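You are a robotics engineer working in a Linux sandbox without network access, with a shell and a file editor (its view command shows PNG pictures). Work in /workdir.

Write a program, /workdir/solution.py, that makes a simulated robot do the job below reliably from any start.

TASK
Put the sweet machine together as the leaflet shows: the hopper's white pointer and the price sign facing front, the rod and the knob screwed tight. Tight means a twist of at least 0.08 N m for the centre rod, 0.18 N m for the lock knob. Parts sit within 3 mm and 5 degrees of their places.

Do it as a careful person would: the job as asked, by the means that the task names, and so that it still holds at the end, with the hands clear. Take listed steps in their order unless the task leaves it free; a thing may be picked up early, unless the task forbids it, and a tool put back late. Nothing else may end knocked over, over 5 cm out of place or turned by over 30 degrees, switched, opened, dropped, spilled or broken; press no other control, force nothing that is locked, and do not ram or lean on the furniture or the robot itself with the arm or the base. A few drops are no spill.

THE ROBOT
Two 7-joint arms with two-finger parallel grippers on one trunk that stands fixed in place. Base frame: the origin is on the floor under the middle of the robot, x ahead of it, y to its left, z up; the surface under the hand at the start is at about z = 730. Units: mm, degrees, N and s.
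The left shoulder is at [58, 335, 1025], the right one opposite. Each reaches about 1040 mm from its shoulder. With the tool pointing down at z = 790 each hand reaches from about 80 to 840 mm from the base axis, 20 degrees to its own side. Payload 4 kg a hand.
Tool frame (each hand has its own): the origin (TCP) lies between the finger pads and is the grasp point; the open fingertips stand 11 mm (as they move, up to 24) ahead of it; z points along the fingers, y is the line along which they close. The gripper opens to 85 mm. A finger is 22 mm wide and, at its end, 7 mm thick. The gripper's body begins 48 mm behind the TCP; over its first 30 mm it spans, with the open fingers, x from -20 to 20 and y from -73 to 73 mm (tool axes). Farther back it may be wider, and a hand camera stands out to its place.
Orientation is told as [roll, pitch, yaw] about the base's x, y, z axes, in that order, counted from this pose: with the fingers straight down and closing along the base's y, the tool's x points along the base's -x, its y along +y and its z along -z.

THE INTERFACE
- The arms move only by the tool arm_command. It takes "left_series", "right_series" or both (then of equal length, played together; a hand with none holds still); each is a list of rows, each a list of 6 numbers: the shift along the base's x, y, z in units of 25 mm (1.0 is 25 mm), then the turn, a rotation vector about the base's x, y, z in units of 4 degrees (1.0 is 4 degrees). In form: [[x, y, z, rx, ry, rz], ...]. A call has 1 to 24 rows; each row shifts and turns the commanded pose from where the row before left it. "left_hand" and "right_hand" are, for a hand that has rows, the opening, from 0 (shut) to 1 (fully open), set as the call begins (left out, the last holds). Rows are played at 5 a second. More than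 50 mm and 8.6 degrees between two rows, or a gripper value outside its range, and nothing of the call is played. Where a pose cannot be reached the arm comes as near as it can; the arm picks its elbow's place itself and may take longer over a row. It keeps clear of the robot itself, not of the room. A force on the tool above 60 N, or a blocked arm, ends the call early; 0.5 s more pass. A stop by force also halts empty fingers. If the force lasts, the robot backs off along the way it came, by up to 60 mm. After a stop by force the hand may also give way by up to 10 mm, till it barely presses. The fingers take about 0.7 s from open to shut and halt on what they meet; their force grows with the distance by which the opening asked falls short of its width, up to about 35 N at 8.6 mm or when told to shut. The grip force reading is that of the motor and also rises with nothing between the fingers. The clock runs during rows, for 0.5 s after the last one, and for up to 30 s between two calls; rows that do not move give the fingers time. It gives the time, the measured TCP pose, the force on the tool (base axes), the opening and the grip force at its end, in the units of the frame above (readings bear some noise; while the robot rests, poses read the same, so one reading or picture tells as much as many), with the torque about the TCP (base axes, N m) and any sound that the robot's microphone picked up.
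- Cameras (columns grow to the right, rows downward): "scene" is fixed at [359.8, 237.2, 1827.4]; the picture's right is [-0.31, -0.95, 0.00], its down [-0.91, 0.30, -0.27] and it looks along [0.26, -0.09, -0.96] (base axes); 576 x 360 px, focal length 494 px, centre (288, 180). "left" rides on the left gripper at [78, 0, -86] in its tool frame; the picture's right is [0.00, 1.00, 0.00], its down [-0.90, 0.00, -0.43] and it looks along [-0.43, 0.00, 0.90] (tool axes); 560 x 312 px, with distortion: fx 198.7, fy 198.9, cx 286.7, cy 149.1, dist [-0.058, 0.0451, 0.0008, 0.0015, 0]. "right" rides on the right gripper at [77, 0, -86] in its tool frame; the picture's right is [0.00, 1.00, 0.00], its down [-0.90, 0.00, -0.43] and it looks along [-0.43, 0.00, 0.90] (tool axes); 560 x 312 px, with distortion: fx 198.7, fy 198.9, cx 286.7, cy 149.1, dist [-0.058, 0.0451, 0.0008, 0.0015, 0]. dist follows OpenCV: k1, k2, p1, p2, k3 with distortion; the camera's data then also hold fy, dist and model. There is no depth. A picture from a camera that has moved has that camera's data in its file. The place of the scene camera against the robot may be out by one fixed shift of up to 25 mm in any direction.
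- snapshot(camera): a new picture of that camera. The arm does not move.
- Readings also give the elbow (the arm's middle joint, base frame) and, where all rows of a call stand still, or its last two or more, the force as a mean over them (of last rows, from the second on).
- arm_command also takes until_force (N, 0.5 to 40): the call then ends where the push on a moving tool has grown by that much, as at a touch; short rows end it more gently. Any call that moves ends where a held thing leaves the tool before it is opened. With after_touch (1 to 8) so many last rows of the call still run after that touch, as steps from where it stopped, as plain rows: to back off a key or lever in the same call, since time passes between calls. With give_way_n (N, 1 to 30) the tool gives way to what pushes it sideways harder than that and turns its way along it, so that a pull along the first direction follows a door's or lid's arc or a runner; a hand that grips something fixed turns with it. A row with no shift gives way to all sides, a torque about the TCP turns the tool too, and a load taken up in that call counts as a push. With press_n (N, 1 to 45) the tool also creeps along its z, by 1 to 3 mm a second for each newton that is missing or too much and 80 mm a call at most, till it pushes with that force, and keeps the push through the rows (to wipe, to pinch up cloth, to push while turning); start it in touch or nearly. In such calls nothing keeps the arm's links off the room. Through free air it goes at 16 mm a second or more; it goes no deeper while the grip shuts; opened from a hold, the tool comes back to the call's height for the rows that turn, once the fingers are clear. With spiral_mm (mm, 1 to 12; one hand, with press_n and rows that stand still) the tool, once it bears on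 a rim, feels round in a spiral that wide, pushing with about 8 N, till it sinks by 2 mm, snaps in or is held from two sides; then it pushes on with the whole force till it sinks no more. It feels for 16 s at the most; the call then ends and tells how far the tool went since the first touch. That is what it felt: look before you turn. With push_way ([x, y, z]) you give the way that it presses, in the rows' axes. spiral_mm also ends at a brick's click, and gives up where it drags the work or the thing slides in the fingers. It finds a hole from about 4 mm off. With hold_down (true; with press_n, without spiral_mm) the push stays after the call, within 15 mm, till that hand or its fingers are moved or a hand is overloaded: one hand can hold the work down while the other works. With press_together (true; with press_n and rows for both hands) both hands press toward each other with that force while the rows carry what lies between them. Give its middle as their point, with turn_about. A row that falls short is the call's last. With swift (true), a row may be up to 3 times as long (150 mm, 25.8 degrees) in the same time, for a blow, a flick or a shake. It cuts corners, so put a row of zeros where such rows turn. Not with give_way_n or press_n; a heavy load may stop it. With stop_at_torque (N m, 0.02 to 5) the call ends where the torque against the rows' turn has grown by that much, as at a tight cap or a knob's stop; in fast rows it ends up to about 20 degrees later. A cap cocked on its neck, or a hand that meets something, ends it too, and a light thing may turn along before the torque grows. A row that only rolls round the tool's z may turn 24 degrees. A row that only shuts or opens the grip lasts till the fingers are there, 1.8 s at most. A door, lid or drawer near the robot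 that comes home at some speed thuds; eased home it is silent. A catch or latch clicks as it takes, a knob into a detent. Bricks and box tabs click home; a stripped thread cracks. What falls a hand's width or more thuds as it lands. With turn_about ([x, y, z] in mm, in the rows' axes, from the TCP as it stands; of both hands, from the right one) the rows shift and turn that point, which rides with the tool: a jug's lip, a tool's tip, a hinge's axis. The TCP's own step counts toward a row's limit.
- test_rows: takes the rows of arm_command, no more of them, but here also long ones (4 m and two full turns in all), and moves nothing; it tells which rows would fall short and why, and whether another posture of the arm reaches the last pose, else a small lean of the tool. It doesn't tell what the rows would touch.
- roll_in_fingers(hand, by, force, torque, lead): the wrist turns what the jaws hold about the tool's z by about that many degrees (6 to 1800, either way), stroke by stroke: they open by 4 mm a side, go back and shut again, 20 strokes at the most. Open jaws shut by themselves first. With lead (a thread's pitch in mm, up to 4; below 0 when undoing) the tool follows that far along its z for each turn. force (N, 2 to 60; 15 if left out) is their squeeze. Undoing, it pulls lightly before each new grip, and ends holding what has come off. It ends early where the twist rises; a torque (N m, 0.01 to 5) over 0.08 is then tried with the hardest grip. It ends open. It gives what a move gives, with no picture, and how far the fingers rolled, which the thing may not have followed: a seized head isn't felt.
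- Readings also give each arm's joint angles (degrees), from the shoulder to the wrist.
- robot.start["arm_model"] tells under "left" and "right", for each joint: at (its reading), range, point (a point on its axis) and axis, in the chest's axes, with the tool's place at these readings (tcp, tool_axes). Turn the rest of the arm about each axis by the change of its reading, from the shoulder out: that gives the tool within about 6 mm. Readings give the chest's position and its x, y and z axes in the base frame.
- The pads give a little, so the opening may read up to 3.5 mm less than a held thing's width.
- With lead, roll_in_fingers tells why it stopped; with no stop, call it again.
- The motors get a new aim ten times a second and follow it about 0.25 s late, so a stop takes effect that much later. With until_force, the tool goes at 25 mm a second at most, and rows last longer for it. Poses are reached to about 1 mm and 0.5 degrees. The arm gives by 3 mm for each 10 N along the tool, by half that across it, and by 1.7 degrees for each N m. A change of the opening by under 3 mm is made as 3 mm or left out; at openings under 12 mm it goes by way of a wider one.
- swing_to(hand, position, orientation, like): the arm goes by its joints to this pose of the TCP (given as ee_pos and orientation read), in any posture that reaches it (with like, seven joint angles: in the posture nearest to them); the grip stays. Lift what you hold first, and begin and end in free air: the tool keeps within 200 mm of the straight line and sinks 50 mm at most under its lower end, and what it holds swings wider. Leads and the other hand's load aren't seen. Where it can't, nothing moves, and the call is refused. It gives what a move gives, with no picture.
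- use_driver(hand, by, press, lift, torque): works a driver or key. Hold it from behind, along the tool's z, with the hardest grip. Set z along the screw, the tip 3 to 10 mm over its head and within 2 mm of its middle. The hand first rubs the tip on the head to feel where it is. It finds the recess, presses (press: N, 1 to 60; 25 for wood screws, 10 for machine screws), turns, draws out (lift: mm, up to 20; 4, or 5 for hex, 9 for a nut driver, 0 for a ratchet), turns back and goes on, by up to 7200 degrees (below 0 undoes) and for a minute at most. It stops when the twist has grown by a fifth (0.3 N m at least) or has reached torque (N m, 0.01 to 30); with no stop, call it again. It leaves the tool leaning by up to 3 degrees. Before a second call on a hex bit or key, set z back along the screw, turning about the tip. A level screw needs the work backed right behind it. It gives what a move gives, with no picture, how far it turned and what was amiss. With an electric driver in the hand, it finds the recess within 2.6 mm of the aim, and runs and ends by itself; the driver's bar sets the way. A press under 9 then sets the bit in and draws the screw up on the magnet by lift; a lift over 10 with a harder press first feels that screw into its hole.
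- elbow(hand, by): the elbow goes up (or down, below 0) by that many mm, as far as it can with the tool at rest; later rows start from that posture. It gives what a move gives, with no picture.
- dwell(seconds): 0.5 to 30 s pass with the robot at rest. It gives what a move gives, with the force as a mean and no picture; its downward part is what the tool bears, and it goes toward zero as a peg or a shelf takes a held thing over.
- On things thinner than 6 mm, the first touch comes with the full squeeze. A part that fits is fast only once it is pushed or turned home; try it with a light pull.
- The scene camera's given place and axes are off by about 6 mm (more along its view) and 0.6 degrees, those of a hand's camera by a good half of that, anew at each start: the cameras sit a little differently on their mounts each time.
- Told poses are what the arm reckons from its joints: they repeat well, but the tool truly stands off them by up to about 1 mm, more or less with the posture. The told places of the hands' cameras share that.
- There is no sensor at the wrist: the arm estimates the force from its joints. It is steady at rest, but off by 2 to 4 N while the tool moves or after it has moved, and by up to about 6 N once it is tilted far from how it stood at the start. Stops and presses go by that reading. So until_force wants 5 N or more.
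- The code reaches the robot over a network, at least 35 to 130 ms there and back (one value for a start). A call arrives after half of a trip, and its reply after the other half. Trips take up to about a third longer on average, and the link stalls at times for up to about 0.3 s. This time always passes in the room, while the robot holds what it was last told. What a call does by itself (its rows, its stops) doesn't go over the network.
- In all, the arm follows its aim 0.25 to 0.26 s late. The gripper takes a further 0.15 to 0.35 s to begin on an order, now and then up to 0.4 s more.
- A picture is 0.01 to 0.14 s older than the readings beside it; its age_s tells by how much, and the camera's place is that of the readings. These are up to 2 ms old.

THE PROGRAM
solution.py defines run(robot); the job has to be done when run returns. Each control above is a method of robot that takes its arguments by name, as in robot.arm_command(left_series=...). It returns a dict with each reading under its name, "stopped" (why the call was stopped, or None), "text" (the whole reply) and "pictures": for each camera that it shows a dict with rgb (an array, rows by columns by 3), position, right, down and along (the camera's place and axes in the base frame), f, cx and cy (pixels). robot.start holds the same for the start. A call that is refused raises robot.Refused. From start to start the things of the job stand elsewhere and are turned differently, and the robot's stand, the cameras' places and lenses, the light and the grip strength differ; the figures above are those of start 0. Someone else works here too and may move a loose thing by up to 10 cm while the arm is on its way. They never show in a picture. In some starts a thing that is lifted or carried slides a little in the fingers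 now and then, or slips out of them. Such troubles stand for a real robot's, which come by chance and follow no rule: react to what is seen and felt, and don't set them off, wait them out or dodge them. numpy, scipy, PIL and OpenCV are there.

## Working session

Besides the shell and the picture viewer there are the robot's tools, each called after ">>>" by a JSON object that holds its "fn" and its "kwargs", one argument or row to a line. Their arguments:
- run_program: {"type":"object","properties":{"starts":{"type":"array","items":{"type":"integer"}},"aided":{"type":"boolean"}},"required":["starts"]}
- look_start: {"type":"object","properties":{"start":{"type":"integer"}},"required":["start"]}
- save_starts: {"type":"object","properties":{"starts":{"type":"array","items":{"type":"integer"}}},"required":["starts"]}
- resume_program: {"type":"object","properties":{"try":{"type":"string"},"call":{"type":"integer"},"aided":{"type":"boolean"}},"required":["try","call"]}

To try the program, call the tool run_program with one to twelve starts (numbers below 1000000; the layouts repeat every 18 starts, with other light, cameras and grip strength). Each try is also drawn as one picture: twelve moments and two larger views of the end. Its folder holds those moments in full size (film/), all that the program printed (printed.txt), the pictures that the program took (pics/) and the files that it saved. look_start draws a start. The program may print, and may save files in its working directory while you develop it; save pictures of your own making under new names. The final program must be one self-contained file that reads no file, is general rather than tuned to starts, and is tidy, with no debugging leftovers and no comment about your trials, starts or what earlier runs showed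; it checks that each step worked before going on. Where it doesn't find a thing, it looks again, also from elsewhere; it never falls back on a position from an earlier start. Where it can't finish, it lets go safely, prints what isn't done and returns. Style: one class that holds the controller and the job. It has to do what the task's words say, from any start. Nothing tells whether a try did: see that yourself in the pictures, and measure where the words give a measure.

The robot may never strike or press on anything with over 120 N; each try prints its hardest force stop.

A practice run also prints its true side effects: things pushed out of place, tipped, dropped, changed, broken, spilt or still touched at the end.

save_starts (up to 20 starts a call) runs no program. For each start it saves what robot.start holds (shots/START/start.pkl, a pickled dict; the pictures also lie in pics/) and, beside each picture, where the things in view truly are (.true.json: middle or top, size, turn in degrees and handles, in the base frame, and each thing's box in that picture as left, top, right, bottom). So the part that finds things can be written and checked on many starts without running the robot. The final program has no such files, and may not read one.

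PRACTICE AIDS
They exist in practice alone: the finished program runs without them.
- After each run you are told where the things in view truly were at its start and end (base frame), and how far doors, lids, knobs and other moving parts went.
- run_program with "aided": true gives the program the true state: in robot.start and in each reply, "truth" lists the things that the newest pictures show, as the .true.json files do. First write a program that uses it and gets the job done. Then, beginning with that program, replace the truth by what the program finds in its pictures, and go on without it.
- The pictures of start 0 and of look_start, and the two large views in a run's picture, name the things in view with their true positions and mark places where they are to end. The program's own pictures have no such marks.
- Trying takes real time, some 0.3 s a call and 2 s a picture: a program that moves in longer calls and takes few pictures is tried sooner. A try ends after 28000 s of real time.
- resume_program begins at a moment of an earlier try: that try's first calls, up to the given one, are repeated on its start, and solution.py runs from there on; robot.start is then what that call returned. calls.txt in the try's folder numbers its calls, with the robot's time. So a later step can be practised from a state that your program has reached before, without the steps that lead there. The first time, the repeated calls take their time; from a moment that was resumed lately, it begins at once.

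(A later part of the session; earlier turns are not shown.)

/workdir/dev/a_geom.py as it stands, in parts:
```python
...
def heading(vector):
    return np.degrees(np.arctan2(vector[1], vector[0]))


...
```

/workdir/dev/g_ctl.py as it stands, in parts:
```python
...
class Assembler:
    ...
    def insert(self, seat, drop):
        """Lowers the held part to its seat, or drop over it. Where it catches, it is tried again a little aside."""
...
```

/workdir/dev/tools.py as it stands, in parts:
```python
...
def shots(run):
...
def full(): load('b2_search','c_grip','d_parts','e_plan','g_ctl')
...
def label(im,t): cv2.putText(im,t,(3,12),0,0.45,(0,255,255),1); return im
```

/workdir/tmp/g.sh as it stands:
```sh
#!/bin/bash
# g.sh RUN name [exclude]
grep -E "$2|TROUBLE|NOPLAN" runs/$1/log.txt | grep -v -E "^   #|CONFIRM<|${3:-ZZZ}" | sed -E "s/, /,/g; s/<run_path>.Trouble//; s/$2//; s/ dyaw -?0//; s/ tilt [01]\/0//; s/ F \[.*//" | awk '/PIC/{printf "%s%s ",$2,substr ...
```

```bash
cd /workdir && cat dev/x_dev.py; grep -n -A22 "def price_sign\|\"price sign\"" dev/d_parts.py | head -70
```

```text
import pickle, os, time, inspect, traceback
LOG=open('log.txt','w',buffering=1)
def log(*a): print(*a,file=LOG)
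def r1(a): return np.round(a,1).tolist()
TN={'sweet machine base':'base','parts block':'block'}
class Dev(Assembler):
    def __init__(s, robot):
        s.ncall=0; s.T={}; s.npic=0; s.pecks={}
        Assembler.__init__(s,robot)
        s.take_truth(robot.start)
    def take_truth(s,r):
        for t in r.get('truth') or []: s.T[TN.get(t['name'],t['name'])]=t
    def call(s,control,**a):
        r=Assembler.call(s,control,**a); s.ncall+=1
        if control=='snapshot': s.take_truth(r)
        h=a.get('hand') or a.get('camera') or ('left' if 'left_series' in a else 'right')
        extra={k:v for k,v in r.items() if not k.startswith(('left_','right_','chest')) and k not in('text','pictures','truth','t','stopped','taken') and 'joints allow' not in k}
        opts={k:(round(v,2) if isinstance(v,float) else v) for k,v in a.items() if not k.endswith('series')}
        if control not in('snapshot','dwell'):
            log(f"   #{s.ncall} t={s.state['t']} {h[0]} {control[:5]} n={len(a.get(h+'_series',[]))} {opts or ''} -> {s.state[h+'_ee_pos']} F{s.state[h+'_contact_force']} M{s.state[h+'_moment']} o={s.state[h+'_opening']} q={[int(x) for x in s.state[h+'_joint angles']]} {(r['stopped'] or '')[:70]} {({k:v for k,v in extra.items() if not k.startswith('stop')}) or ''}")
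        return r
    def view_in(s,reply,hand):
        v=Assembler.view_in(s,reply,hand)
        fr=[f.function for f in inspect.stack(0)[1:8] if f.function not in('look','<listcomp>','wrapped','run','assemble','mount')]
        pic=dict(reply['pictures'][hand]); pic.update(cam=hand,tag='<'.join(dict.fromkeys(fr))+' '+getattr(s,'cur',''),truth=reply.get('truth'),state={k:v for k,v in s.state.items() if k not in('pictures','text','truth','arm_model')},
            poses=dict(s.poses),seated=dict(s.seated),held=s.held and dict(vars(s.held),grasp=None),call=s.ncall,cams={h:c.error.copy() for h,c in s.cameras.items()})
        with open(f'shots{s.npic//50:02d}.pkl','ab') as f: pickle.dump(pic,f)
        log('  PIC',s.npic,hand,pic['tag']); s.npic+=1
        return v
    def err(s,n,pose):
        if n not in s.T or pose is None: return ''
        t=s.T[n]; b=s.things[n].body; mid=np.array([30.7,-25.4,75]) if n=='base' else b.middle
        return f"err {r1(apply(pose,mid)-t['centre'])} dyaw {wrap(heading(pose[:2,0])-t['yaw'],max(s.things[n].period,1e-3)):.0f} tilt {np.degrees(np.arccos(np.clip(pose[2,2],-1,1))):.0f}/{t['tilt']}"
    def rel(s,n):
        if n not in s.T or 'base' not in s.T: return ''
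        t=s.T[n]; p=s.parts[n]; b=s.T['base']; B=shift(*b['centre'])@turn('z',b['yaw'])@shift(-30.7,25.4,-75)
        return f"TRUE off {r1(apply(inverse(B@p.seat),t['centre'])-p.body.middle)} yaw {wrap(t['yaw']-b['yaw']):.0f} tilt {t['tilt']}"
    def calibrate(s,views):
        log('COARSE',s.err('base',s.poses['base'])); ok=Assembler.calibrate(s,views); log('CAL',ok,s.err('base',s.poses['base']),[r1(c.error) for c in s.cameras.values()]); return ok
    def candidates(s,name,sheets):
        f=Assembler.candidates(s,name,sheets)
        log('  CAND',name,[(round(float(sc),2),np.int32(apply(p,s.things[name].body.middle)).tolist(),round(float(np.degrees(np.arccos(np.clip(p[2,2],-1,1)))))) for sc,p in f[:4]]); return f
    def decide(s,name,*a):
        s.cur=name; ok=Assembler.decide(s,name,*a); e=s.err(name,s.poses.get(name)); log('DECIDE',name,ok,e); return ok
    def relocate(s,name,*a):
        s.cur=name
        try: Assembler.relocate(s,name,*a)
        finally: t=s.T.get(name,{}); print('  found',name,*np.int32(t.get('centre',[])),s.err(name,s.poses.get(name)))
    def confirm(s,name,pose,*a):
        log('  CONFIRM< ',name,s.err(name,pose)); p=Assembler.confirm(s,name,pose,*a); log('  CONFIRM',name,s.err(name,p)); return p
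    def take(s,name,c):
        s.cur=name; log('PLAN',name,c.hand,'HANDOVER' if s.held else '','w',c.grasp.width,'call',s.ncall); Assembler.take(s,name,c)
        if s.inject: s.inject(name)
    inject=None
    def review_grip(s):
        o=s.held.offset; Assembler.review_grip(s); log('  REVIEW',r1(difference(np.eye(4),s.held.offset@inverse(o))),s.err(s.held.name,s.held_pose()))
    def machine_in(s,*a):
        b,sh=Assembler.machine_in(s,*a); log(f'  MACHINE {sh:.2f}',s.err('base',b)); return b,sh
    def measure(s,name,pose,views,pivot,*a):
        p,sh=Assembler.measure(s,name,pose,views,pivot,*a)
        log(f'  MEASURE {name} {sh:.2f} step',r1(difference(np.eye(4),inverse(pivot)@p@inverse(pose)@pivot)),s.err(name,p),'| seen off',r1(difference(s.parts[name].seat@shift(*s.parts[name].body.middle),inverse(s.poses['base'])@p@shift(*s.parts[name].body.middle))),s.rel(name)); return p,sh
    def lower(s,hand,goal,*a):
        left=Assembler.lower(s,hand,goal,*a); n=s.held.name; s.pecks[n]=s.pecks.get(n,0)+1
        log(f'  LOWER {n} left {left:.1f} tried',r1(difference(np.eye(4),inverse(s.poses['base']@s.parts[n].seat)@s.tool(hand)@s.held.offset)),'F',s.state[hand+'_contact_force']); return left
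    def check(s,name,*a):
        try: Assembler.check(s,name,*a)
        finally: log('CHECK',name,name in s.seated,s.rel(name))
    def next_step(s,name):
        r=Assembler.next_step(s,name)
        if r is None:
            s.nfail=getattr(s,'nfail',0)+1; log('NOPLAN',name,s.nfail)
            pickle.dump(dict(name=name,poses=s.poses,seated=s.seated,table=s.table,held=s.held,pose=s.held_pose() if s.held else s.poses[name],arms=s.arms),open(f'noplan{s.nfail}.pkl','wb'))
        return r
    def get_clear(s,**k):
        log('TROUBLE',traceback.format_exc().strip().split('\n')[-1]); Assembler.get_clear(s,**k)
_fit=refine
def refine(views,body,pose,blockers,*a,**k):
    r=_fit(views,body,pose,blockers,*a,**k)
    if not k: log(f'    refine {len(views)} {r[1]:.2f}',r1(difference(pose@shift(*body.middle),r[0]@shift(*body.middle))))
    return r
_badge=badge_shown
def badge_shown(*a):
    r=_badge(*a); log(f'    badge {r:.2f}'); return r
11:                "large ring", "coin plate", "coin box", "globe", "chute plate", "centre rod", "price sign")
12-SLIDES = [(0, 0, depth, 0, angle, 0) for depth, angle in ((0, 0), (4, 0), (8, 0), (3, 6), (3, -6), (2, 18), (2, -18))]
13-MISFITS = [(0, 0, height, x, y, 0) for height, x, y in ((6, 0, 0), (12, 0, 0), (0, 5, 0), (0, -5, 0), (6, 9, 0),
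14-                                                        (6, -9, 0), (6, 0, 9), (6, 0, -9), (6, 0, 16), (6, 0, -16))]
15-
16-
17-def base_shape():
18-    solids = [box(-55, 55, -105.6, 55.3, 0.5, 10.8), tube(0, 3.9, 10, 138.8), tube(0, 2.7, 138.8, 149.5),
19-              tube(25.2, 27.1, 10, 13.8, (0, -76.5)), box(58, 115.9, -61.9, -52, 0.5, 19.4),
20-              box(58, 115.9, -47.8, -38.1, 0.5, 19.4), box(58, 61.4, -52, -47.8, 0.5, 19.4),
21-              box(113.2, 115.9, -52, -47.8, 0.5, 19.4)]
22-    for side in (-1, 1):
23-        solids.append(box(side * 41.1, side * 45.7, -46, 46, 10, 94.5))
24-        for end in (-1, 1):
25-            solids += [box(side * 28.3, side * 41.1, end * 43.7, end * 46, 10, 94.5),
26-                       box(side * 32.9, side * 41.1, end * 38.6, end * 43.7, 10, 94.5),
27-                       box(side * 28.3, side * 41.1, end * 35.4, end * 38.6, 10, 94.5)]
28-    return shape(solids, "red")
29-
30-
31-def block_shape():
32-    steps = [box(-40, 40, a, b, 7, 18) for a, b in ((-94.7, -82), (-77.6, -31.5), (-27.5, 18), (22, 35))]
33-    return shape([box(-40, 40, -94.7, 95, 0.5, 7), tube(8.6, 14.8, 7, 26.5, (0, 73.3))] + steps, "yellow")
--
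180:        "price sign": part(
181-            shape([plate(50, 62)], "green", clarity=0.7), shift(87.3, -50, 8), 12,
182-            grasps((0, 0, 44), 3, range(-30, 31, 5), (0, 180), bite=10) + flat_grasps(50, 62)
183-            + grasps((0, 0, 45), 50, range(-45, 46, 5), (90, 270), spare=6, cost=12),
184-            rests=(90,), slim=True, keyed=True, sway=2.1, berths=[shift(0, y, 7) for y in (20, -29.5, -79.8)],
185-            badge=badge((-18, -1.6, 53), (18, -1.6, 53), (0, 0, 7), 1,
186-                        [turn("z", 180), end_over_end(62), end_over_end(62) @ turn("z", 180)])),
187-        "coin plate": part(
188-            shape([plate(65, 42), box(-17, 17, -15, -7.5, 18.3, 22.7),
189-                   prism(np.multiply(hexagon, 0.75) + [0, 20.5], 1.5, 8, turn("x", 90))], "yellow"),
190-            shift(0, -41.1, 50), 45,
191-            edge_grasps(42) + flat_grasps(65, 42) + spare_grasps((0, 0, 8), 65, (150, 165, 180)),
192-            rests=(126, 90), tumbles=(-90,), stands=(52.5, 126), slim=True, keyed=True,
193-            badge=badge((-7, -1.6, 34), (7, -1.6, 34), (0, 0, 4), -1, [end_over_end(42)], [(-20, 0, 0), (20, 0, 0)])),
194-        "hopper": part(
195-            shape([box(-40.3, 40.3, -34.3, 34.3, 0.3, 6.5), box(-49.8, 49.8, -49.8, 49.8, 6.5, 11.8),
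196-                   tube(38, 42, 11.8, 40.6), prism(pointer, 6.5, 11.8)], "dark",
197-                  [circle(4.3, 11.8), circle(8.5, 11.8, (0, -24))]
198-                  + [segment(a, b, 0.6) for a, b in itertools.combinations(np.c_[pointer, [11.8] * 3], 2)]),
199-            shift(z=89), 61,
200-            wall_grasps(38, 42, 20, 30, spare=7) + spare_grasps((0, 0, 0), 69, (180,), (0,), 5.5)
201-            + spare_grasps((0, 0, 0), 69, (167, 193), (0,), 3.2),
202-            tumbles=(180,), guided=12, play=0.6,
```

```bash
cd /workdir && export OMP_NUM_THREADS=1 && cat tmp/big.py && W=220 tmp/g.sh 027_start34 "dosing wheel" | head -40; python tmp/big.py 027_start34 "(20,21,22,32,33,34)" 866 -313 740 70
```

```text
"""big crops round a base-frame point: big.py RUN ids x y z radius"""
import sys; sys.path.insert(0,'dev'); import tools; tools.full(); from tools import *
P,B=bodies_all(); ims=[]; S=shots(sys.argv[1]); pt=[float(x) for x in sys.argv[3:6]]; R=float(sys.argv[6])
base=S[-1]['poses']['base']
for i in eval(sys.argv[2]):
    a,v=revive(S[i]); c=apply(S[i]['poses'].get('base',base),pt); p=project(v,c); r=int(v.focal[0]*R/norm(c-v.told[:3,3]))+2
    im=cv2.getRectSubPix(np.uint8(255*(v.rgb[:,:,::-1]/255)**0.7),(2*r,2*r),tuple(map(float,p)))
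    ims.append(label(cv2.resize(im,(380,380),interpolation=cv2.INTER_CUBIC),f"{i}"))
while len(ims)%3: ims.append(ims[0]*0)
cv2.imwrite('tmp/o.png',np.vstack([np.hstack(ims[k:k+3]) for k in range(0,len(ims),3)]))
  CAND  [(0.25,[866,-313,741],0),(0.22,[866,-314,741],0),(0.21,[866,-313,741],0),(0.15,[819,162,740],0)]
20r 21r 22r   CAND  [(0.31,[865,-312,741],0),(0.28,[865,-312,741],0),(0.25,[865,-312,740],0),(0.24,[865,-312,741],0)]
DECIDE  False 
32r 33r 34r   CAND  [(0.31,[865,-313,741],0),(0.3,[865,-313,740],0),(0.3,[865,-313,741],0),(0.26,[864,-311,739],168)]
35r 36r 37r   CAND  [(0.32,[865,-312,741],0),(0.3,[865,-313,740],0),(0.24,[865,-313,740],0),(0.24,[863,-311,738],169)]
DECIDE  False 
38l 39l 40l 41l 42l 43r 44r 45r 46r 47r   CAND  [(0.29,[866,-313,741],0),(0.25,[866,-313,740],0),(0.25,[866,-314,740],0),(0.21,[866,-314,740],0)]
48r 49r 50r   CAND  [(0.32,[865,-312,741],0),(0.3,[865,-312,741],0),(0.24,[865,-313,741],0),(0.24,[863,-312,738],170)]
51l 52l 53l   CAND  [(0.19,[811,157,740],180),(0.18,[810,157,740],180),(0.17,[810,157,741],180),(0.17,[821,173,740],0)]
DECIDE  False 
54l 55l 56l 57l 58l 59r 60r 61r 62r 63r   CAND  [(0.26,[865,-313,741],0),(0.21,[865,-313,741],0),(0.21,[865,-313,741],0),(0.21,[817,158,740],180)]
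64r 65r 66r   CAND  [(0.32,[865,-312,741],0),(0.31,[865,-312,741],0),(0.24,[865,-313,741],0),(0.24,[863,-311,739],167)]
67l 68l 69l   CAND  [(0.19,[811,157,741],180),(0.18,[814,158,740],180),(0.17,[822,173,740],0),(0.17,[809,149,741],0)]
DECIDE  False 
70l 71l 72l 73l 74l 75r 76r 77r 78r 79r   CAND  [(0.28,[866,-313,741],0),(0.25,[866,-313,740],0),(0.25,[866,-313,740],0),(0.21,[821,164,741],0)]
80r 81r 82r   CAND  [(0.32,[865,-313,741],0),(0.31,[865,-313,740],0),(0.31,[865,-313,740],0),(0.24,[865,-313,740],0)]
83l 84l 85l   CAND  [(0.2,[811,157,741],180),(0.18,[809,151,740],0),(0.18,[811,156,741],180),(0.18,[822,163,740],0)]
DECIDE  True err [-0.4,-0.0,0.0] dyaw -1
TROUBLE : it is not where it was
NOPLAN  1
TROUBLE : there is no way to go on with it
142r 143r 144r   CAND  [(0.26,[864,-311,739],167),(0.26,[864,-311,739],167),(0.26,[864,-311,739],167),(0.25,[864,-313,737],173)]
145r 146r 147r   CAND  [(0.25,[865,-312,741],0),(0.24,[865,-312,741],0),(0.24,[863,-311,739],168),(0.24,[863,-311,740],167)]
DECIDE  False 
148l 149l 150l 151l 152l 153r 154r 155r 156r 157r   CAND  [(0.22,[866,-313,741],0),(0.19,[866,-314,740],0),(0.19,[865,-313,741],0),(0.19,[818,163,740],0)]
158r 159r 160r   CAND  [(0.26,[865,-312,741],0),(0.24,[865,-313,741],0),(0.24,[864,-311,739],167),(0.24,[864,-311,739],167)]
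161l 162l 163l   CAND  [(0.19,[823,160,741],0),(0.17,[810,156,741],180),(0.17,[810,156,741],180),(0.17,[809,156,741],180)]
DECIDE  False 
164l 165l 166l 167l 168l 169r 170r 171r 172r 173r   CAND  [(0.21,[865,-314,741],0),(0.21,[825,159,741],0),(0.2,[814,157,741],180),(0.2,[814,157,741],180)]
174r 175r 176r   CAND  [(0.25,[865,-312,741],0),(0.24,[863,-311,740],167),(0.24,[863,-312,739],169),(0.24,[863,-312,739],168)]
177l 178l 179l   CAND  [(0.19,[809,156,741],180),(0.19,[809,156,741],180),(0.19,[809,156,741],180),(0.18,[809,156,741],180)]
DECIDE  False 
180l 181l 182l 183l 184l 185r 186r 187r 188r 189r   CAND  [(0.21,[865,-313,741],0),(0.21,[817,161,740],180),(0.21,[818,161,740],180),(0.2,[817,161,740],180)]
190r 191r 192r   CAND  [(0.25,[865,-312,741],0),(0.25,[863,-312,739],168),(0.24,[863,-312,739],169),(0.24,[865,-312,741],0)]
193l 194l 195l   CAND  [(0.19,[811,157,741],180),(0.18,[811,157,741],180),(0.18,[821,173,740],0),(0.18,[822,160,741],0)]
DECIDE  False 
TROUBLE LookupError: the  is not found
```

```bash
cd /workdir && cat dev/b2_search.py
```

```text
# ---------------------------------------------------------------- searching the table

WORKTOP = np.array([[150.0, -750.0], [1140.0, 750.0]])
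RESTING = (5, 5, 0.5, 0.6, 0.6, 7)
PERCHED = (5, 5, 3, 4, 4, 7)
HUES = ("red", "yellow", "blue", "green")


def tint_of(colours, tint, valid):
    """How well each colour agrees with the tint, given that most of the valid ones are the table's grey.

    A shady thing is grey, but looks dark as long as it stands.
    """
    grey = np.median(colours[valid], 0) + 1
    balance = np.median(colours[valid] / (colours[valid].mean(-1, keepdims=True) + 1), 0) + 1e-3
    r, g, b = np.moveaxis(colours / balance / (colours.max(-1, keepdims=True) + 15), -1, 0)
    hues = [r - np.maximum(g, b), np.minimum(r, g) - b, (b - r) * 0.6, g - np.maximum(r, b)]
    if tint in HUES:
        return np.clip((hues[HUES.index(tint)] - 0.05) / 0.13, 0, 1)
    plain = np.clip((0.24 - np.max(hues, 0)) / 0.1, 0, 1)
    light = np.where(valid, colours.mean(-1), grey.mean())
    ratio = (light + 1) / (cv2.medianBlur(light.astype(np.uint8), 51) + 1.0)
    shades = dict(dark=(0.85 - ratio) / 0.2, shady=(0.85 - ratio) / 0.2,
                  white=np.maximum(ratio - 1, light / 255 - 0.85) / 0.12)
    return plain * np.clip(shades.get(tint, 1.0), 0, 1)


def shadow(sheet, solids, pose):
    """The cells of the sheet that the solids cover, as seen from its camera."""
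    mask = np.zeros(sheet.size[::-1], np.uint8)
    for corners in (piece for solid in solids for piece in solid.pieces):
        rays = apply(pose, corners) - sheet.eye
        cells = (sheet.eye + rays * (TABLE - sheet.eye[2]) / np.minimum(rays[:, 2:], -5))[:, :2] - sheet.corner
        cv2.fillConvexPoly(mask, cv2.convexHull(np.int32(cells / sheet.cell * 8)), 1, shift=3)
    return mask


def lay_out(view, area, cell):
    """A sheet: the view laid on the table's plane, with its edges' directions as doubled angles."""
    size = tuple(np.int32((area[1] - area[0]) / cell))
    sheet = Record(view=view, eye=eye_of(view)[:3, 3], corner=area[0] + cell / 2, cell=cell, size=size)
    steps = [low + (np.arange(2 * count) + 0.5) * cell / 2 for low, count in zip(area[0], size)]
    places = np.stack(np.meshgrid(*steps, [TABLE]), -1)[:, :, 0]
    pixels = np.array([np.float32(project(view, row)) for row in np.array_split(places.reshape(-1, 3), 4)])
    pixels = pixels.reshape(*places.shape[:2], 2)
    colours = sample(view.smooth, pixels)
    dx, dy = (cv2.Sobel(np.sqrt(colours + 4), cv2.CV_32F, k, 1 - k, scale=2) for k in (1, 0))
    energy = (dx * dx + dy * dy).sum(2)
    edges = np.dstack([(dy * dy - dx * dx).sum(2), -(2 * dx * dy).sum(2)])
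    edges /= (energy + (2 * view.grain + 1) ** 2)[..., None]
    sheet.edges, sheet.clutter, sheet.colours = (cv2.resize(image, size, interpolation=cv2.INTER_AREA)
                                                 for image in (edges, np.float32(energy > 120), colours))
    steepness = -unit(places[::2, ::2] - sheet.eye)[..., 2]
    free = ~widened(shadow(sheet, view.gripper.seen, view.tool), 3)
    sheet.weight = np.float32(np.clip((steepness - 0.5) / 0.3, 0, 1) * in_frame(view, pixels[::2, ::2]) * free)
    return sheet


def layer(sheets, evidence, height, pad):
    """The sheets' mean evidence for a level plane at that height, with a border of pad cells."""
    total = 0.0
    for sheet, image in zip(sheets, evidence):
        scale = max((sheet.eye[2] - height) / (sheet.eye[2] - TABLE), 0.01)
        foot = (sheet.eye[:2] - sheet.corner) / sheet.cell
        total = total + cv2.warpAffine(image, np.c_[np.eye(2) * scale, foot * (1 - scale) + pad],
                                       np.add(sheet.size, 2 * pad))
    return [np.ascontiguousarray(total[..., k] / (total[..., 3] + 0.4)) for k in range(3)]


def template(body, rest):
    """Level edges of the resting body, weighted by how often they show from above, and points within it."""
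    points, tangents = apply(rest, body.points), body.tangents @ rest[:3, :3].T
    usable = np.flatnonzero((np.abs(tangents[:, 2]) < 0.92) & (points[:, 2] < TABLE + 175))
    eyes = [(0, 0), (200, 0), (-200, 0), (0, 200), (0, -200)]
    weights = np.mean([~hidden(body, rest, points[usable], [*eye, TABLE + 430]) for eye in eyes], 0) ** 2
    chosen = usable[np.searchsorted(np.cumsum(weights), (np.arange(60) + 0.5) / 60 * weights.sum())]
    inside = np.random.default_rng(0).uniform(body.low, body.high, (4000, 3))
    inside = apply(rest, inside[distance(body.solids, inside) < 0])
    return points[chosen], tangents[chosen], inside[inside[:, 2] < points[chosen, 2].max()][:20]


def proposals(sheets, evidence, body, rests, period):
    """Poses at which the body's edges and tint match the sheets best, the best first."""
    cell, (columns, rows) = sheets[0].cell, sheets[0].size
    found = []
    for rest in rests:
        points, tangents, inside = template(body, rest)
        radius = norm(np.vstack([points, inside])[:, :2]).max()
        layers, pad = {}, int(radius / cell) + 2
        span = period if abs(rest[2, 2]) > 0.99 else 360

        def shifted(point, channel):
            column, row, level = np.int32(np.round((point - TABLE * UP) / [cell, cell, 1.7 * cell])) + [pad, pad, 0]
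            if level not in layers:
                layers[level] = layer(sheets, evidence, TABLE + level * 1.7 * cell, pad)
            return layers[level][channel][row:row + rows, column:column + columns]

        for angle in np.linspace(0, span, int(np.ceil(np.radians(span) * radius / cell / 1.7)), endpoint=False):
            turned = turn("z", angle)
            tinted = np.mean([shifted(point, 2) for point in apply(turned, inside)], 0)
            met = np.zeros_like(tinted)
            for point, tangent in zip(apply(turned, points), apply(turned, tangents)):
                doubled = 2 * np.radians(heading(tangent))
                for channel, share in enumerate((np.cos(doubled), np.sin(doubled))):
                    cv2.scaleAdd(shifted(point, channel), share / len(points), met, met)
            score = met * (0.25 + tinted)
            for _ in range(2):
                _, best, _, peak = cv2.minMaxLoc(score)
                found.append((best, shift(*(sheets[0].corner + np.multiply(peak, cell))) @ turned @ rest))
                cv2.circle(score, peak, 5, 0, -1)
    kept = []
    for score, pose in sorted(found, key=lambda pair: -pair[0]):
        changes = [difference(other @ shift(*body.middle), pose @ shift(*body.middle)) for other in kept]
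        near = [change for change in changes if norm(change[:3]) < 25]
        if len(near) < 5 and all(norm(change[:3]) > 10 or norm(change[3:]) > 20 for change in near):
            kept.append(pose)
        if len(kept) == 14 or score < 0.4 * max(found, key=lambda pair: pair[0])[0]:
            break
    return kept


def moved(pose, body, step):
    """The pose, shifted and turned about the body's middle, in the outer axes."""
    middle = apply(pose, body.middle)
    return shift(*middle) @ twist(step) @ shift(*-middle) @ pose


def nearest_views(views, body, pose):
    middle = apply(pose, body.middle)
    views = [view for view in views if in_frame(view, project(view, middle), -2 * body.high[0] / 3)]
    return sorted(views, key=lambda view: norm(view.told[:3, 3] - middle))[:5]


def refine(views, body, pose, blockers, prior, spreads=(3, 2, 1.5, 1, 1, 0.8), doubtful=False):
    """The pose that fits the nearest views best, and the share of the body's edges that they show there."""
    views = nearest_views(views, body, pose)
    step, share = fit([(view, body, blockers) for view in views],
                      lambda step: [moved(pose, body, step)] * len(views), prior, spreads, doubtful)
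    return moved(pose, body, step), share


def widened(mask, cells):
    return cv2.dilate(mask, np.ones((2 * cells + 1, 2 * cells + 1))) > 0


def lying(body, tilted, height=0.0):
    """The tilted body, with its middle over the origin and its lowest corner that high over the table."""
    pose = tilted @ shift(*-body.middle)
    return shift(z=TABLE + 0.3 + height - apply(pose, body.corners)[:, 2].min()) @ pose


def perches(body, rests):
    """The rests, raised onto something or leaning on it."""
    ways = [("x", 0, 9), ("x", 0, 18)] + [(axis, side * angle, height) for axis in "xy" for side in (-1, 1)
                                          for angle, height in ((12, 0), (12, 12), (26, 0), (48, 0))]
    return [lying(body, turn(axis, angle) @ shift(*-rest[:3, 3]) @ rest, height)
            for rest in rests for axis, angle, height in ways]


def apart(body, pose, other):
    """How far the body's middle moves from one pose to the other."""
    return norm(apply(pose, body.middle) - apply(other, body.middle))


def alike(pose, other):
    """Whether two poses have the same side up at the same height."""
    return norm((pose[2] - other[2]) * [1, 1, 1, 0.03]) < 0.1


def showing_through(views, body, pose, known):
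    """The share of the known bodies' edges that show although the body would hide them at this pose."""
    met, count = 0.0, 25
    for (other, where), view in itertools.product(known, views):
        if room([(body, shift(z=30) @ pose), (body, shift(z=15) @ pose)], [(other, where)], 35.0) < 35:
            points, tangents = visible_edges(view, other, where)
            behind = hidden(body, pose, apply(where, points), eye_of(view)[:3, 3])
            if behind.any():
                _, _, steps, contrast, _ = edge_profiles(view, other, where, points[behind], tangents[behind], 3)
                met, count = met + nearest_edges(steps, contrast, 1.0)[1].sum(), count + behind.sum()
    return met / count


def running_on(views, body, pose, known):
    """The share of the body's edges that show one length farther on as well, as the table's edge would."""
    size = body.high - body.low
    length = size * (size == size.max())
    tallies = np.array([[edges_met(view, body, pose @ shift(*way * length), known) for view in views]
                        for way in (-1, 1)]).sum(1)
    return (tallies[:, 0] / (tallies[:, 1] + 10)).max()


def search(sheets, thing, known, guesses, lost):
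    """The likeliest poses of the thing, each with a score up to 1, leaving out what the known bodies explain.

    guesses are (weight, pose, prior). A thing that was lost at a point may lie on any side, and near there
    on something else.
    """
    body, views, whole, unexplained = thing.body, [sheet.view for sheet in sheets], [], []
    tint = "grey" if lost is not None and body.tint == "shady" else body.tint
    for sheet in sheets:
        tinted = tint_of(sheet.colours, tint, sheet.weight > 0)
        whole.append(np.float32(np.dstack([sheet.edges, tinted, np.ones_like(tinted)]) * sheet.weight[..., None]))
        covered = sum(shadow(sheet, other.solids, pose) for other, pose in known) + np.zeros_like(tinted)
        unexplained.append(whole[-1] * ~widened(covered, 1)[..., None])

    def rated(weight, guess, evidence, prior):
        pose, share = refine(views, body, guess, known, prior, doubtful=True)
        within, around, area = np.zeros(4), np.array([0, 0, 1.0]), 1
        for sheet, image, rest in zip(sheets, evidence, unexplained):
            mask = shadow(sheet, body.solids, pose)
            band = widened(mask, int(20 / sheet.cell)) & ~widened(mask, 2)
            within += image[mask > 0].sum(0)
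            around += rest[band, 3] @ sheet.clutter[band], *rest[band, 2:].sum(0)
            area = max(area, mask.sum())
        clutter, spill, _ = around / around[2]
        plain = np.clip(1.15 - 2.5 * clutter, 0.4, 1) * np.clip(1.1 - 2 * spill * (body.tint in HUES), 0.3, 1)
        shown = min(0.4 + 0.5 * within[3] / area, 1)
        tinted = 0.2 + 0.8 * within[2] / (within[3] + 1)
        solid = 1.0 if room([(body, pose)], known, 0.0) > -3 else 0.5
        score = weight * share / body.clarity * plain * shown * tinted * solid
        if score > 0.2:
            near = nearest_views(views, body, pose)
            score *= np.clip(1.3 - 1.3 * showing_through(near, body, pose, known), 0.4, 1)
            if thing.slim and pose[2, 2] < 0.9:
                score *= np.clip(1.5 - running_on(near, body, pose, known) / share, 0.4, 1)
        if prior is PERCHED:
            score *= np.exp(-(norm((apply(pose, body.middle) - lost)[:2]) / 300) ** 4)
        return score, pose

    def tried(weight, rests, evidence, prior):
        return [rated(weight, guess, evidence, prior)
                for guess in proposals(sheets, evidence, body, rests, thing.period)]

    found = [rated(weight, guess, whole, prior) for weight, guess, prior in guesses]
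    found += tried(1.0, thing.rests, unexplained, RESTING)
    if lost is not None:
        found += tried(0.95, thing.tumbles, unexplained, RESTING)
        if max(score for score, _ in found) < 0.55 and np.max(sheets[0].size) < 200:
            found += tried(0.88, perches(body, thing.rests + thing.tumbles), whole, PERCHED)
    return found


def convincing(thing, found):
    """Whether the best candidate is good and has no rival that lies or stands otherwise."""
    def same(pose):
        for twin in thing.badge.twins if thing.badge else [np.eye(4)]:
            change = difference(*(there @ shift(*thing.body.middle) for there in (found[0][1] @ twin, pose)))
            if norm(change[:3]) < 8 and norm([*change[3:5], wrap(change[5], thing.period)]) < 12:
                return True
        return False

    return bool(found) and found[0][0] > 0.47 and all(same(pose) for score, pose in found if score > 0.85 * found[0][0])


def fit_part(sightings, frames, pose, pivot, prior, starts, gripped=True):
    """The pose that fits best, and its share: near the given one, unless one of the starts leads to a clearly better.

    starts are steps about the pivot. frames take a pose from the first view's reckoning to that of each view.
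    A gripped part slides more readily than it swings.
    """
    fits, tallies, doubts = [], [], []
    for start, spread, doubt in [(0, np.minimum(prior, 1), 0)] + [(start, prior, 0.05) for start in starts]:
        def place(step):
            return [frame @ pivot @ twist(step + start) @ inverse(pivot) @ pose for frame in frames]

        step, share = fit(sightings, place, spread, (4, 3, 2, 1.5, 1, 1, 0.8, 0.8))
        fits.append((place(step)[0], share))
        tallies.append([edges_met(view, body, there, cover)
                        for (view, body, cover), there in zip(sightings, place(step))])
        doubts.append(doubt + gripped * min(abs((step + start)[0]) + norm((step + start)[3:]), 15) / 100)
    met, total = np.moveaxis(tallies, -1, 0)
    weights = 1 / (total.max(0) + 40)
    return fits[np.argmax((met - 0.2 * total) @ weights / (total.max(0) @ weights + 1e-9) - doubts)]
```

View /workdir/tmp/o.png

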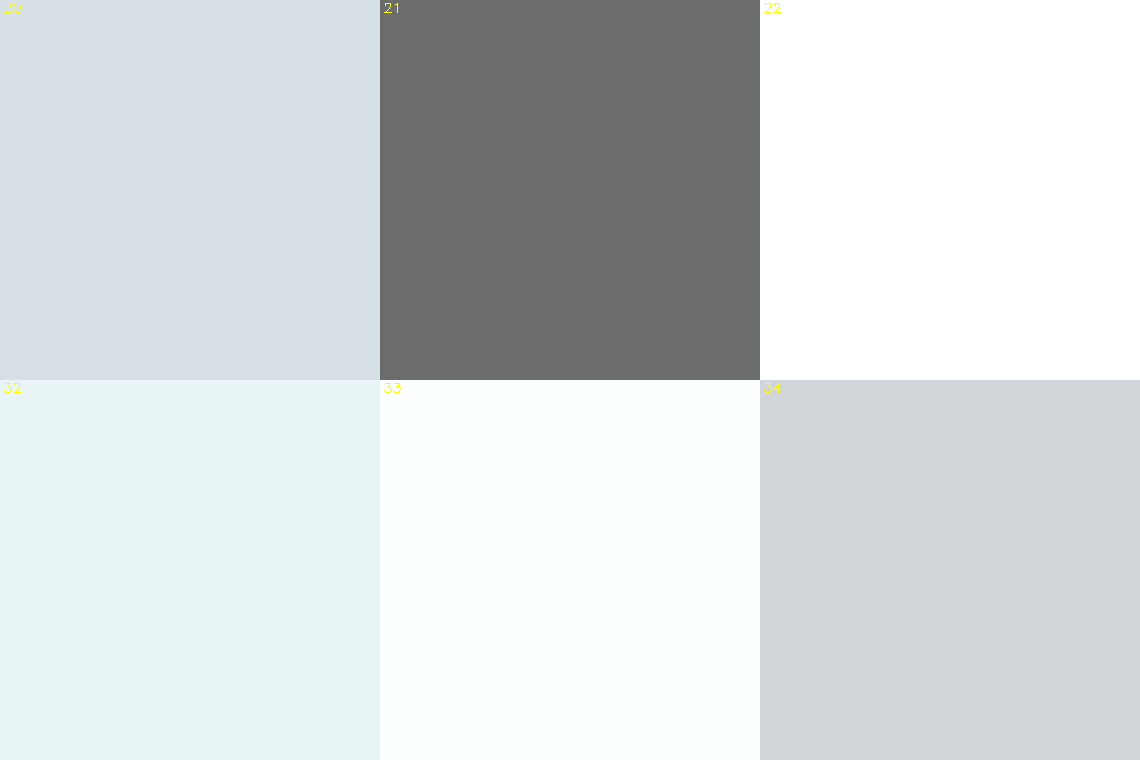

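```bash
cd /workdir && export OMP_NUM_THREADS=1 && cat > tmp/w.py <<'EOF'
"""whole pictures: w.py RUN ids"""
import sys; sys.path.insert(0,'dev'); import tools; tools.full(); from tools import *
S=shots(sys.argv[1]); ims=[label(np.ascontiguousarray(S[i]['rgb'][:,:,::-1]),str(i)) for i in eval(sys.argv[2])]
while len(ims)%2: ims.append(ims[0]*0)
cv2.imwrite('tmp/o.png',np.vstack([np.hstack(ims[k:k+2]) for k in range(0,len(ims),2)]))
EOF
python tmp/w.py 027_start34 "(20,21,22,35)"; cat tmp/sv.py; cat dev/tools.py | head -60
```

```text
"""survey replay for some things: sv.py "names" RUNGLOB..."""
import sys,glob,os; sys.path.insert(0,'dev'); import tools; tools.full(); from tools import *
P,B=bodies_all()
for d in sorted(x for g in sys.argv[2:] for x in glob.glob('runs/'+g)):
    run=os.path.basename(d); S=shots(run); T={}
    ids=[i for i,s in enumerate(S[:14]) if s['tag'].startswith(('survey','scan<survey'))]
    k=next((i for i,s in enumerate(S) if s['tag'].startswith('take')),None)
    if k is None: continue
    for s in S[:k]: T.update({t['name']:t for t in s['truth'] or []})
    a=revive(S[k])[0]; a.ghosts=[]; V=[revive(S[i])[1] for i in ids]
    for v,i in zip(V,ids): v.camera=a.cameras[S[i]['cam']]
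    sheets=[lay_out(v,WORKTOP,3.0) for v in V]; out=[]
    for name in sys.argv[1].split(','):
        f=a.candidates(name,sheets); c=T[name]['centre']; good=[norm(apply(p,B[name].middle)-c)<12 for _,p in f]
        out.append(f"{name[:6]} {max([s for (s,_),g in zip(f,good) if g],default=0):.2f}/{max([s for (s,_),g in zip(f,good) if not g],default=0):.2f}")
    if os.environ.get("V"): print([(round(float(s),2),np.int32(apply(p,B[name].middle)-c).tolist(),round(float(p[2,2]),1)) for s,p in f[:5]])
    print(run[:3],run[9:],*out,flush=True)
import pickle,sys,os
sys.path.insert(0,'/workdir/dev')
from mont import mont
def load(*names):
    for n in names: exec(compile(open(f'/workdir/dev/{n}.py').read(),n,'exec'),globals())
load('a_geom','b_vision')
def tool_pose(state,h):
    T=shift(*state[h+'_ee_pos']); T[:3,:3]=Rotation.from_euler('xyz',state[h+'_orientation'],degrees=True).as_matrix(); return T@DOWN
def shots(run):
    S=[]
    import glob
    for path in sorted(glob.glob(f'/workdir/runs/{run}/shots*.pkl')):
      with open(path,'rb') as f:
        while True:
            try: x=pickle.load(f)
            except EOFError: break
            S+=x if isinstance(x,list) else [x]
    return S
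def views(run,cams=None,only=None):
    S=shots(run)
    cams=cams if cams is not None else {h:Record(error=np.zeros(7)) for h in('left','right','scene')}
    V=[]
    for s in S:
        if only and not s['tag'].startswith(only): continue
        v=make_view(s,cams[s['cam']],tool_pose(s['state'],s['cam']),s['state'][s['cam']+'_opening']); v.tag=s['tag']; v.rgb=s['rgb']; v.truth={t['name']:t for t in s['truth'] or []}; v.hand=s['cam']; v.state=s['state']; v.shot=s
        if s['cam']!='scene':
            v.tool=tool_pose(s['state'],s['cam']); v.opening=s['state'][s['cam']+'_opening']
            if 'gripper_shape' in globals(): v.gripper=gripper_shape(round(v.opening))
        V.append(v)
    return V,cams
def overlay(v,items,sc=4,pad=12,crop=True,gamma=0.75,size=None):
    px=[project(v,apply(p,visible_edges(v,b,p,bl)[0])) for b,p,bl in items]
    allp=np.vstack(px)
    im=(255*(v.rgb[:,:,::-1]/255.)**gamma).astype(np.uint8)
    lo=np.zeros(2,int); hi=np.array(im.shape[1::-1])
    if crop and len(allp):
        lo=np.maximum(allp.min(0)-pad,0).astype(int); hi=np.minimum(allp.max(0)+pad,hi).astype(int)
    if size: sc=size/(hi-lo).max()
    im=cv2.resize(im[lo[1]:hi[1],lo[0]:hi[0]],None,fx=sc,fy=sc,interpolation=cv2.INTER_CUBIC)
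    cols=[(0,255,0),(255,0,255),(255,255,0),(0,165,255),(255,0,0),(0,0,255)]
    for k,P in enumerate(px):
        for p in ((P-lo+0.5)*sc-0.5): cv2.circle(im,(int(p[0]*8),int(p[1]*8)),8,cols[k%6],-1,cv2.LINE_AA,3)
    return im
def ortho(v,T,xr,yr,res=4,grid=10,gamma=0.75):
    X,Y=np.meshgrid(np.arange(xr[0],xr[1],1/res),np.arange(yr[1],yr[0],-1/res))
    px=project(v,apply(T,np.stack([X,Y,0*X],-1))).astype('f4')
    im=cv2.remap(v.rgb[:,:,::-1].copy(),px,None,cv2.INTER_CUBIC)
    im=(255*(np.clip(im,0,255)/255)**gamma).astype(np.uint8)
    if grid:
        for x in range(int(np.ceil(xr[0]/grid))*grid,int(xr[1]),grid):
            cv2.putText(im,str(x),(int((x-xr[0])*res)-8,10),0,0.33,(255,0,0),1)
            for y in range(int(np.ceil(yr[0]/grid))*grid,int(yr[1]),grid):
                cv2.drawMarker(im,(int((x-xr[0])*res),int((yr[1]-y)*res)),(0,255,0),cv2.MARKER_CROSS,5)
        for y in range(int(np.ceil(yr[0]/grid))*grid,int(yr[1]),grid): cv2.putText(im,str(y),(0,int((yr[1]-y)*res)+4),0,0.33,(255,0,0),1)
    return im
RUNS16=[f'016_start{s}' for s in (0,2,3,4,5,7,8,9,11,13,16,17)]
def bodies_all():
    P=catalogue(); B={n:p.body for n,p in P.items()}; B.update(base=base_shape(),block=block_shape()); return P,B
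TN={'base':'sweet machine base','block':'parts block'}
def tpose(truth,n,B):
```

View /workdir/tmp/o.png

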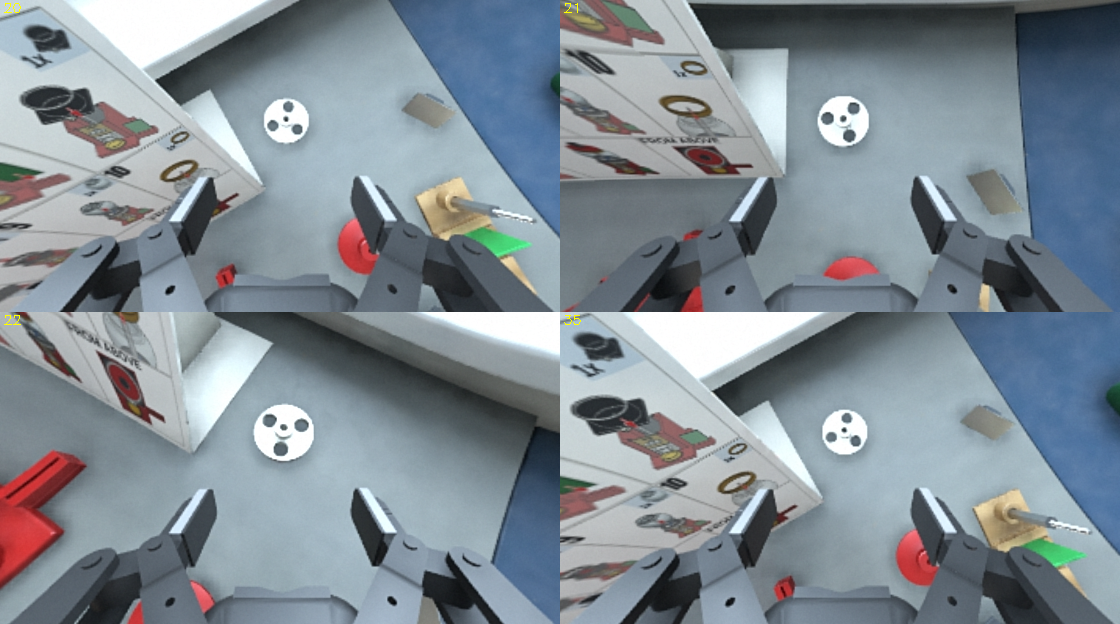

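```bash
cd /workdir && export OMP_NUM_THREADS=1 && grep -n -i -B1 -A8 "leaflet" dev/d_parts.py | head -60; grep -E "leaflet" runs/027_start34/log.txt | head; cat > tmp/lf.py <<'EOF'
import sys,glob,os; sys.path.insert(0,'dev'); import tools; tools.full(); from tools import *
for d in sorted(x for g in sys.argv[1:] for x in glob.glob('runs/'+g)):
    run=os.path.basename(d); S=shots(run); T={}
    k=next((i for i,s in enumerate(S) if s['tag'].startswith('take')),None)
    if k is None: continue
    for s in S[:k]: T.update({t['name']:t for t in s['truth'] or []})
    p=S[k]['poses']['leaflet']; n=[n for n in T if 'leaf' in n or 'stand' in n]
    print(run,np.int32(p[:3,3]),round(heading(p[:2,0])),[(T[x]['centre'],T[x].get('yaw'),T[x].get('size')) for x in n])
EOF
python tmp/lf.py "02[4-7]*"
```

```text
35-
36:def leaflet_shape():
37-    across = np.array([[0, 0, 1, 0], [1, 0, 0, 0], [0, 1, 0, 0], [0, 0, 0, 1.0]])
38-    sheet = shift(0, -96.5) @ turn("x", 63)
39-    rules = [[(-198, y, 0), (198, y, 0)] for y in (100, 189)]
40-    rules += [[(x, 100, 0), (x, 277, 0)] for x in (-119, -40, 40, 119)]
41-    return shape([prism([(-96.5, 0), (96.5, 0), (38.5, 265)], -210, 210, across)], spacing=6.0,
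42-                 marks=[segment(*apply(sheet, ends), 6.0) for ends in rules])
43-
44-
--
145-    """The things that stay where they are."""
146:    shapes = dict(base=base_shape(), leaflet=leaflet_shape(), block=block_shape())
147-    return {name: Record(body=body, rests=[shift(z=TABLE)], tumbles=[], period=360, badge=None, berths=(), slim=False)
148-            for name, body in shapes.items()}
149-
150-
151-def catalogue():
152:    """The parts in the leaflet's order."""
153-    hexagon = [(8.08 * np.cos(a), 8.08 * np.sin(a)) for a in np.radians(range(0, 360, 60))]
154-    pointer = [(-11, -49.8), (0, -63.7), (11, -49.8)]
155-    thin = dict(bite=5, spare=7)
156-    spout = dict(bite=5, spare=6, ledge=50, sunk=False)
157-    pockets = [circle(8.5, 10.3, apply(turn("z", angle), [23, 0, 0])) for angle in (0, 120, 240)]
158-    return {
159-        "catch dish": part(
160-            shape([tube(0, 22, 0.3, 3), tube(20.9, 23.9, 0.3, 13.8)], "yellow"),
  CAND leaflet [(0.24, [880, -96, 862], 1), (0.18, [881, -15, 862], 1), (0.15, [863, -338, 862], 1), (0.15, [779, -14, 862], 0)]
024_start22 [ 833 -110  729] -87 [([839.0, -192.0, 863.0], -86.0, [420.0, 193.0, 265.0])]
024_start23 [938   7 730] -78 [([934.0, 2.0, 863.0], -79.0, [420.0, 193.0, 265.0])]
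024_start26 [ 829 -161  729] -85 [([826.0, -166.0, 863.0], -85.0, [420.0, 193.0, 265.0])]
024_start27 [889 146 730] -89 [([887.0, 144.0, 863.0], -89.0, [420.0, 193.0, 265.0])]
024_start28 [886 119 729] -87 [([888.0, 123.0, 863.0], -86.0, [420.0, 193.0, 265.0])]
024_start38 [814  -6 730] -88 [([814.0, -4.0, 863.0], -88.0, [420.0, 193.0, 265.0])]
025_start26 [ 829 -161  729] -85 [([826.0, -166.0, 863.0], -85.0, [420.0, 193.0, 265.0])]
025_start28 [885 118 730] -87 [([888.0, 123.0, 863.0], -86.0, [420.0, 193.0, 265.0])]
025_start29 [747 -91 729] -84 [([747.0, -94.0, 863.0], -84.0, [420.0, 193.0, 265.0])]
025_start30 [731 -87 729] -95 [([732.0, -85.0, 863.0], -96.0, [420.0, 193.0, 265.0])]
025_start31 [864 -16 730] -86 [([869.0, -98.0, 863.0], -86.0, [420.0, 193.0, 265.0])]
025_start32 [825 -32 729] -93 [([824.0, -111.0, 863.0], -93.0, [420.0, 193.0, 265.0])]
026_start31 [863 -15 730] -86 [([869.0, -98.0, 863.0], -86.0, [420.0, 193.0, 265.0])]
027_start33 [855  57 729] -89 [([854.0, 138.0, 863.0], -89.0, [420.0, 193.0, 265.0])]
027_start34 [880 -98 729] -92 [([883.0, -19.0, 863.0], -90.0, [420.0, 193.0, 265.0])]
027_start35 [733 -14 730] -91 [([734.0, -14.0, 863.0], -91.0, [420.0, 193.0, 265.0])]
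027_start36 [928 104 729] -83 [([925.0, 103.0, 863.0], -83.0, [420.0, 193.0, 265.0])]
027_start37 [853 -63 729] -100 [([834.0, -140.0, 863.0], -101.0, [420.0, 193.0, 265.0])]
027_start39 [991 -12 729] -100 [([995.0, -15.0, 863.0], -99.0, [420.0, 193.0, 265.0])]
```

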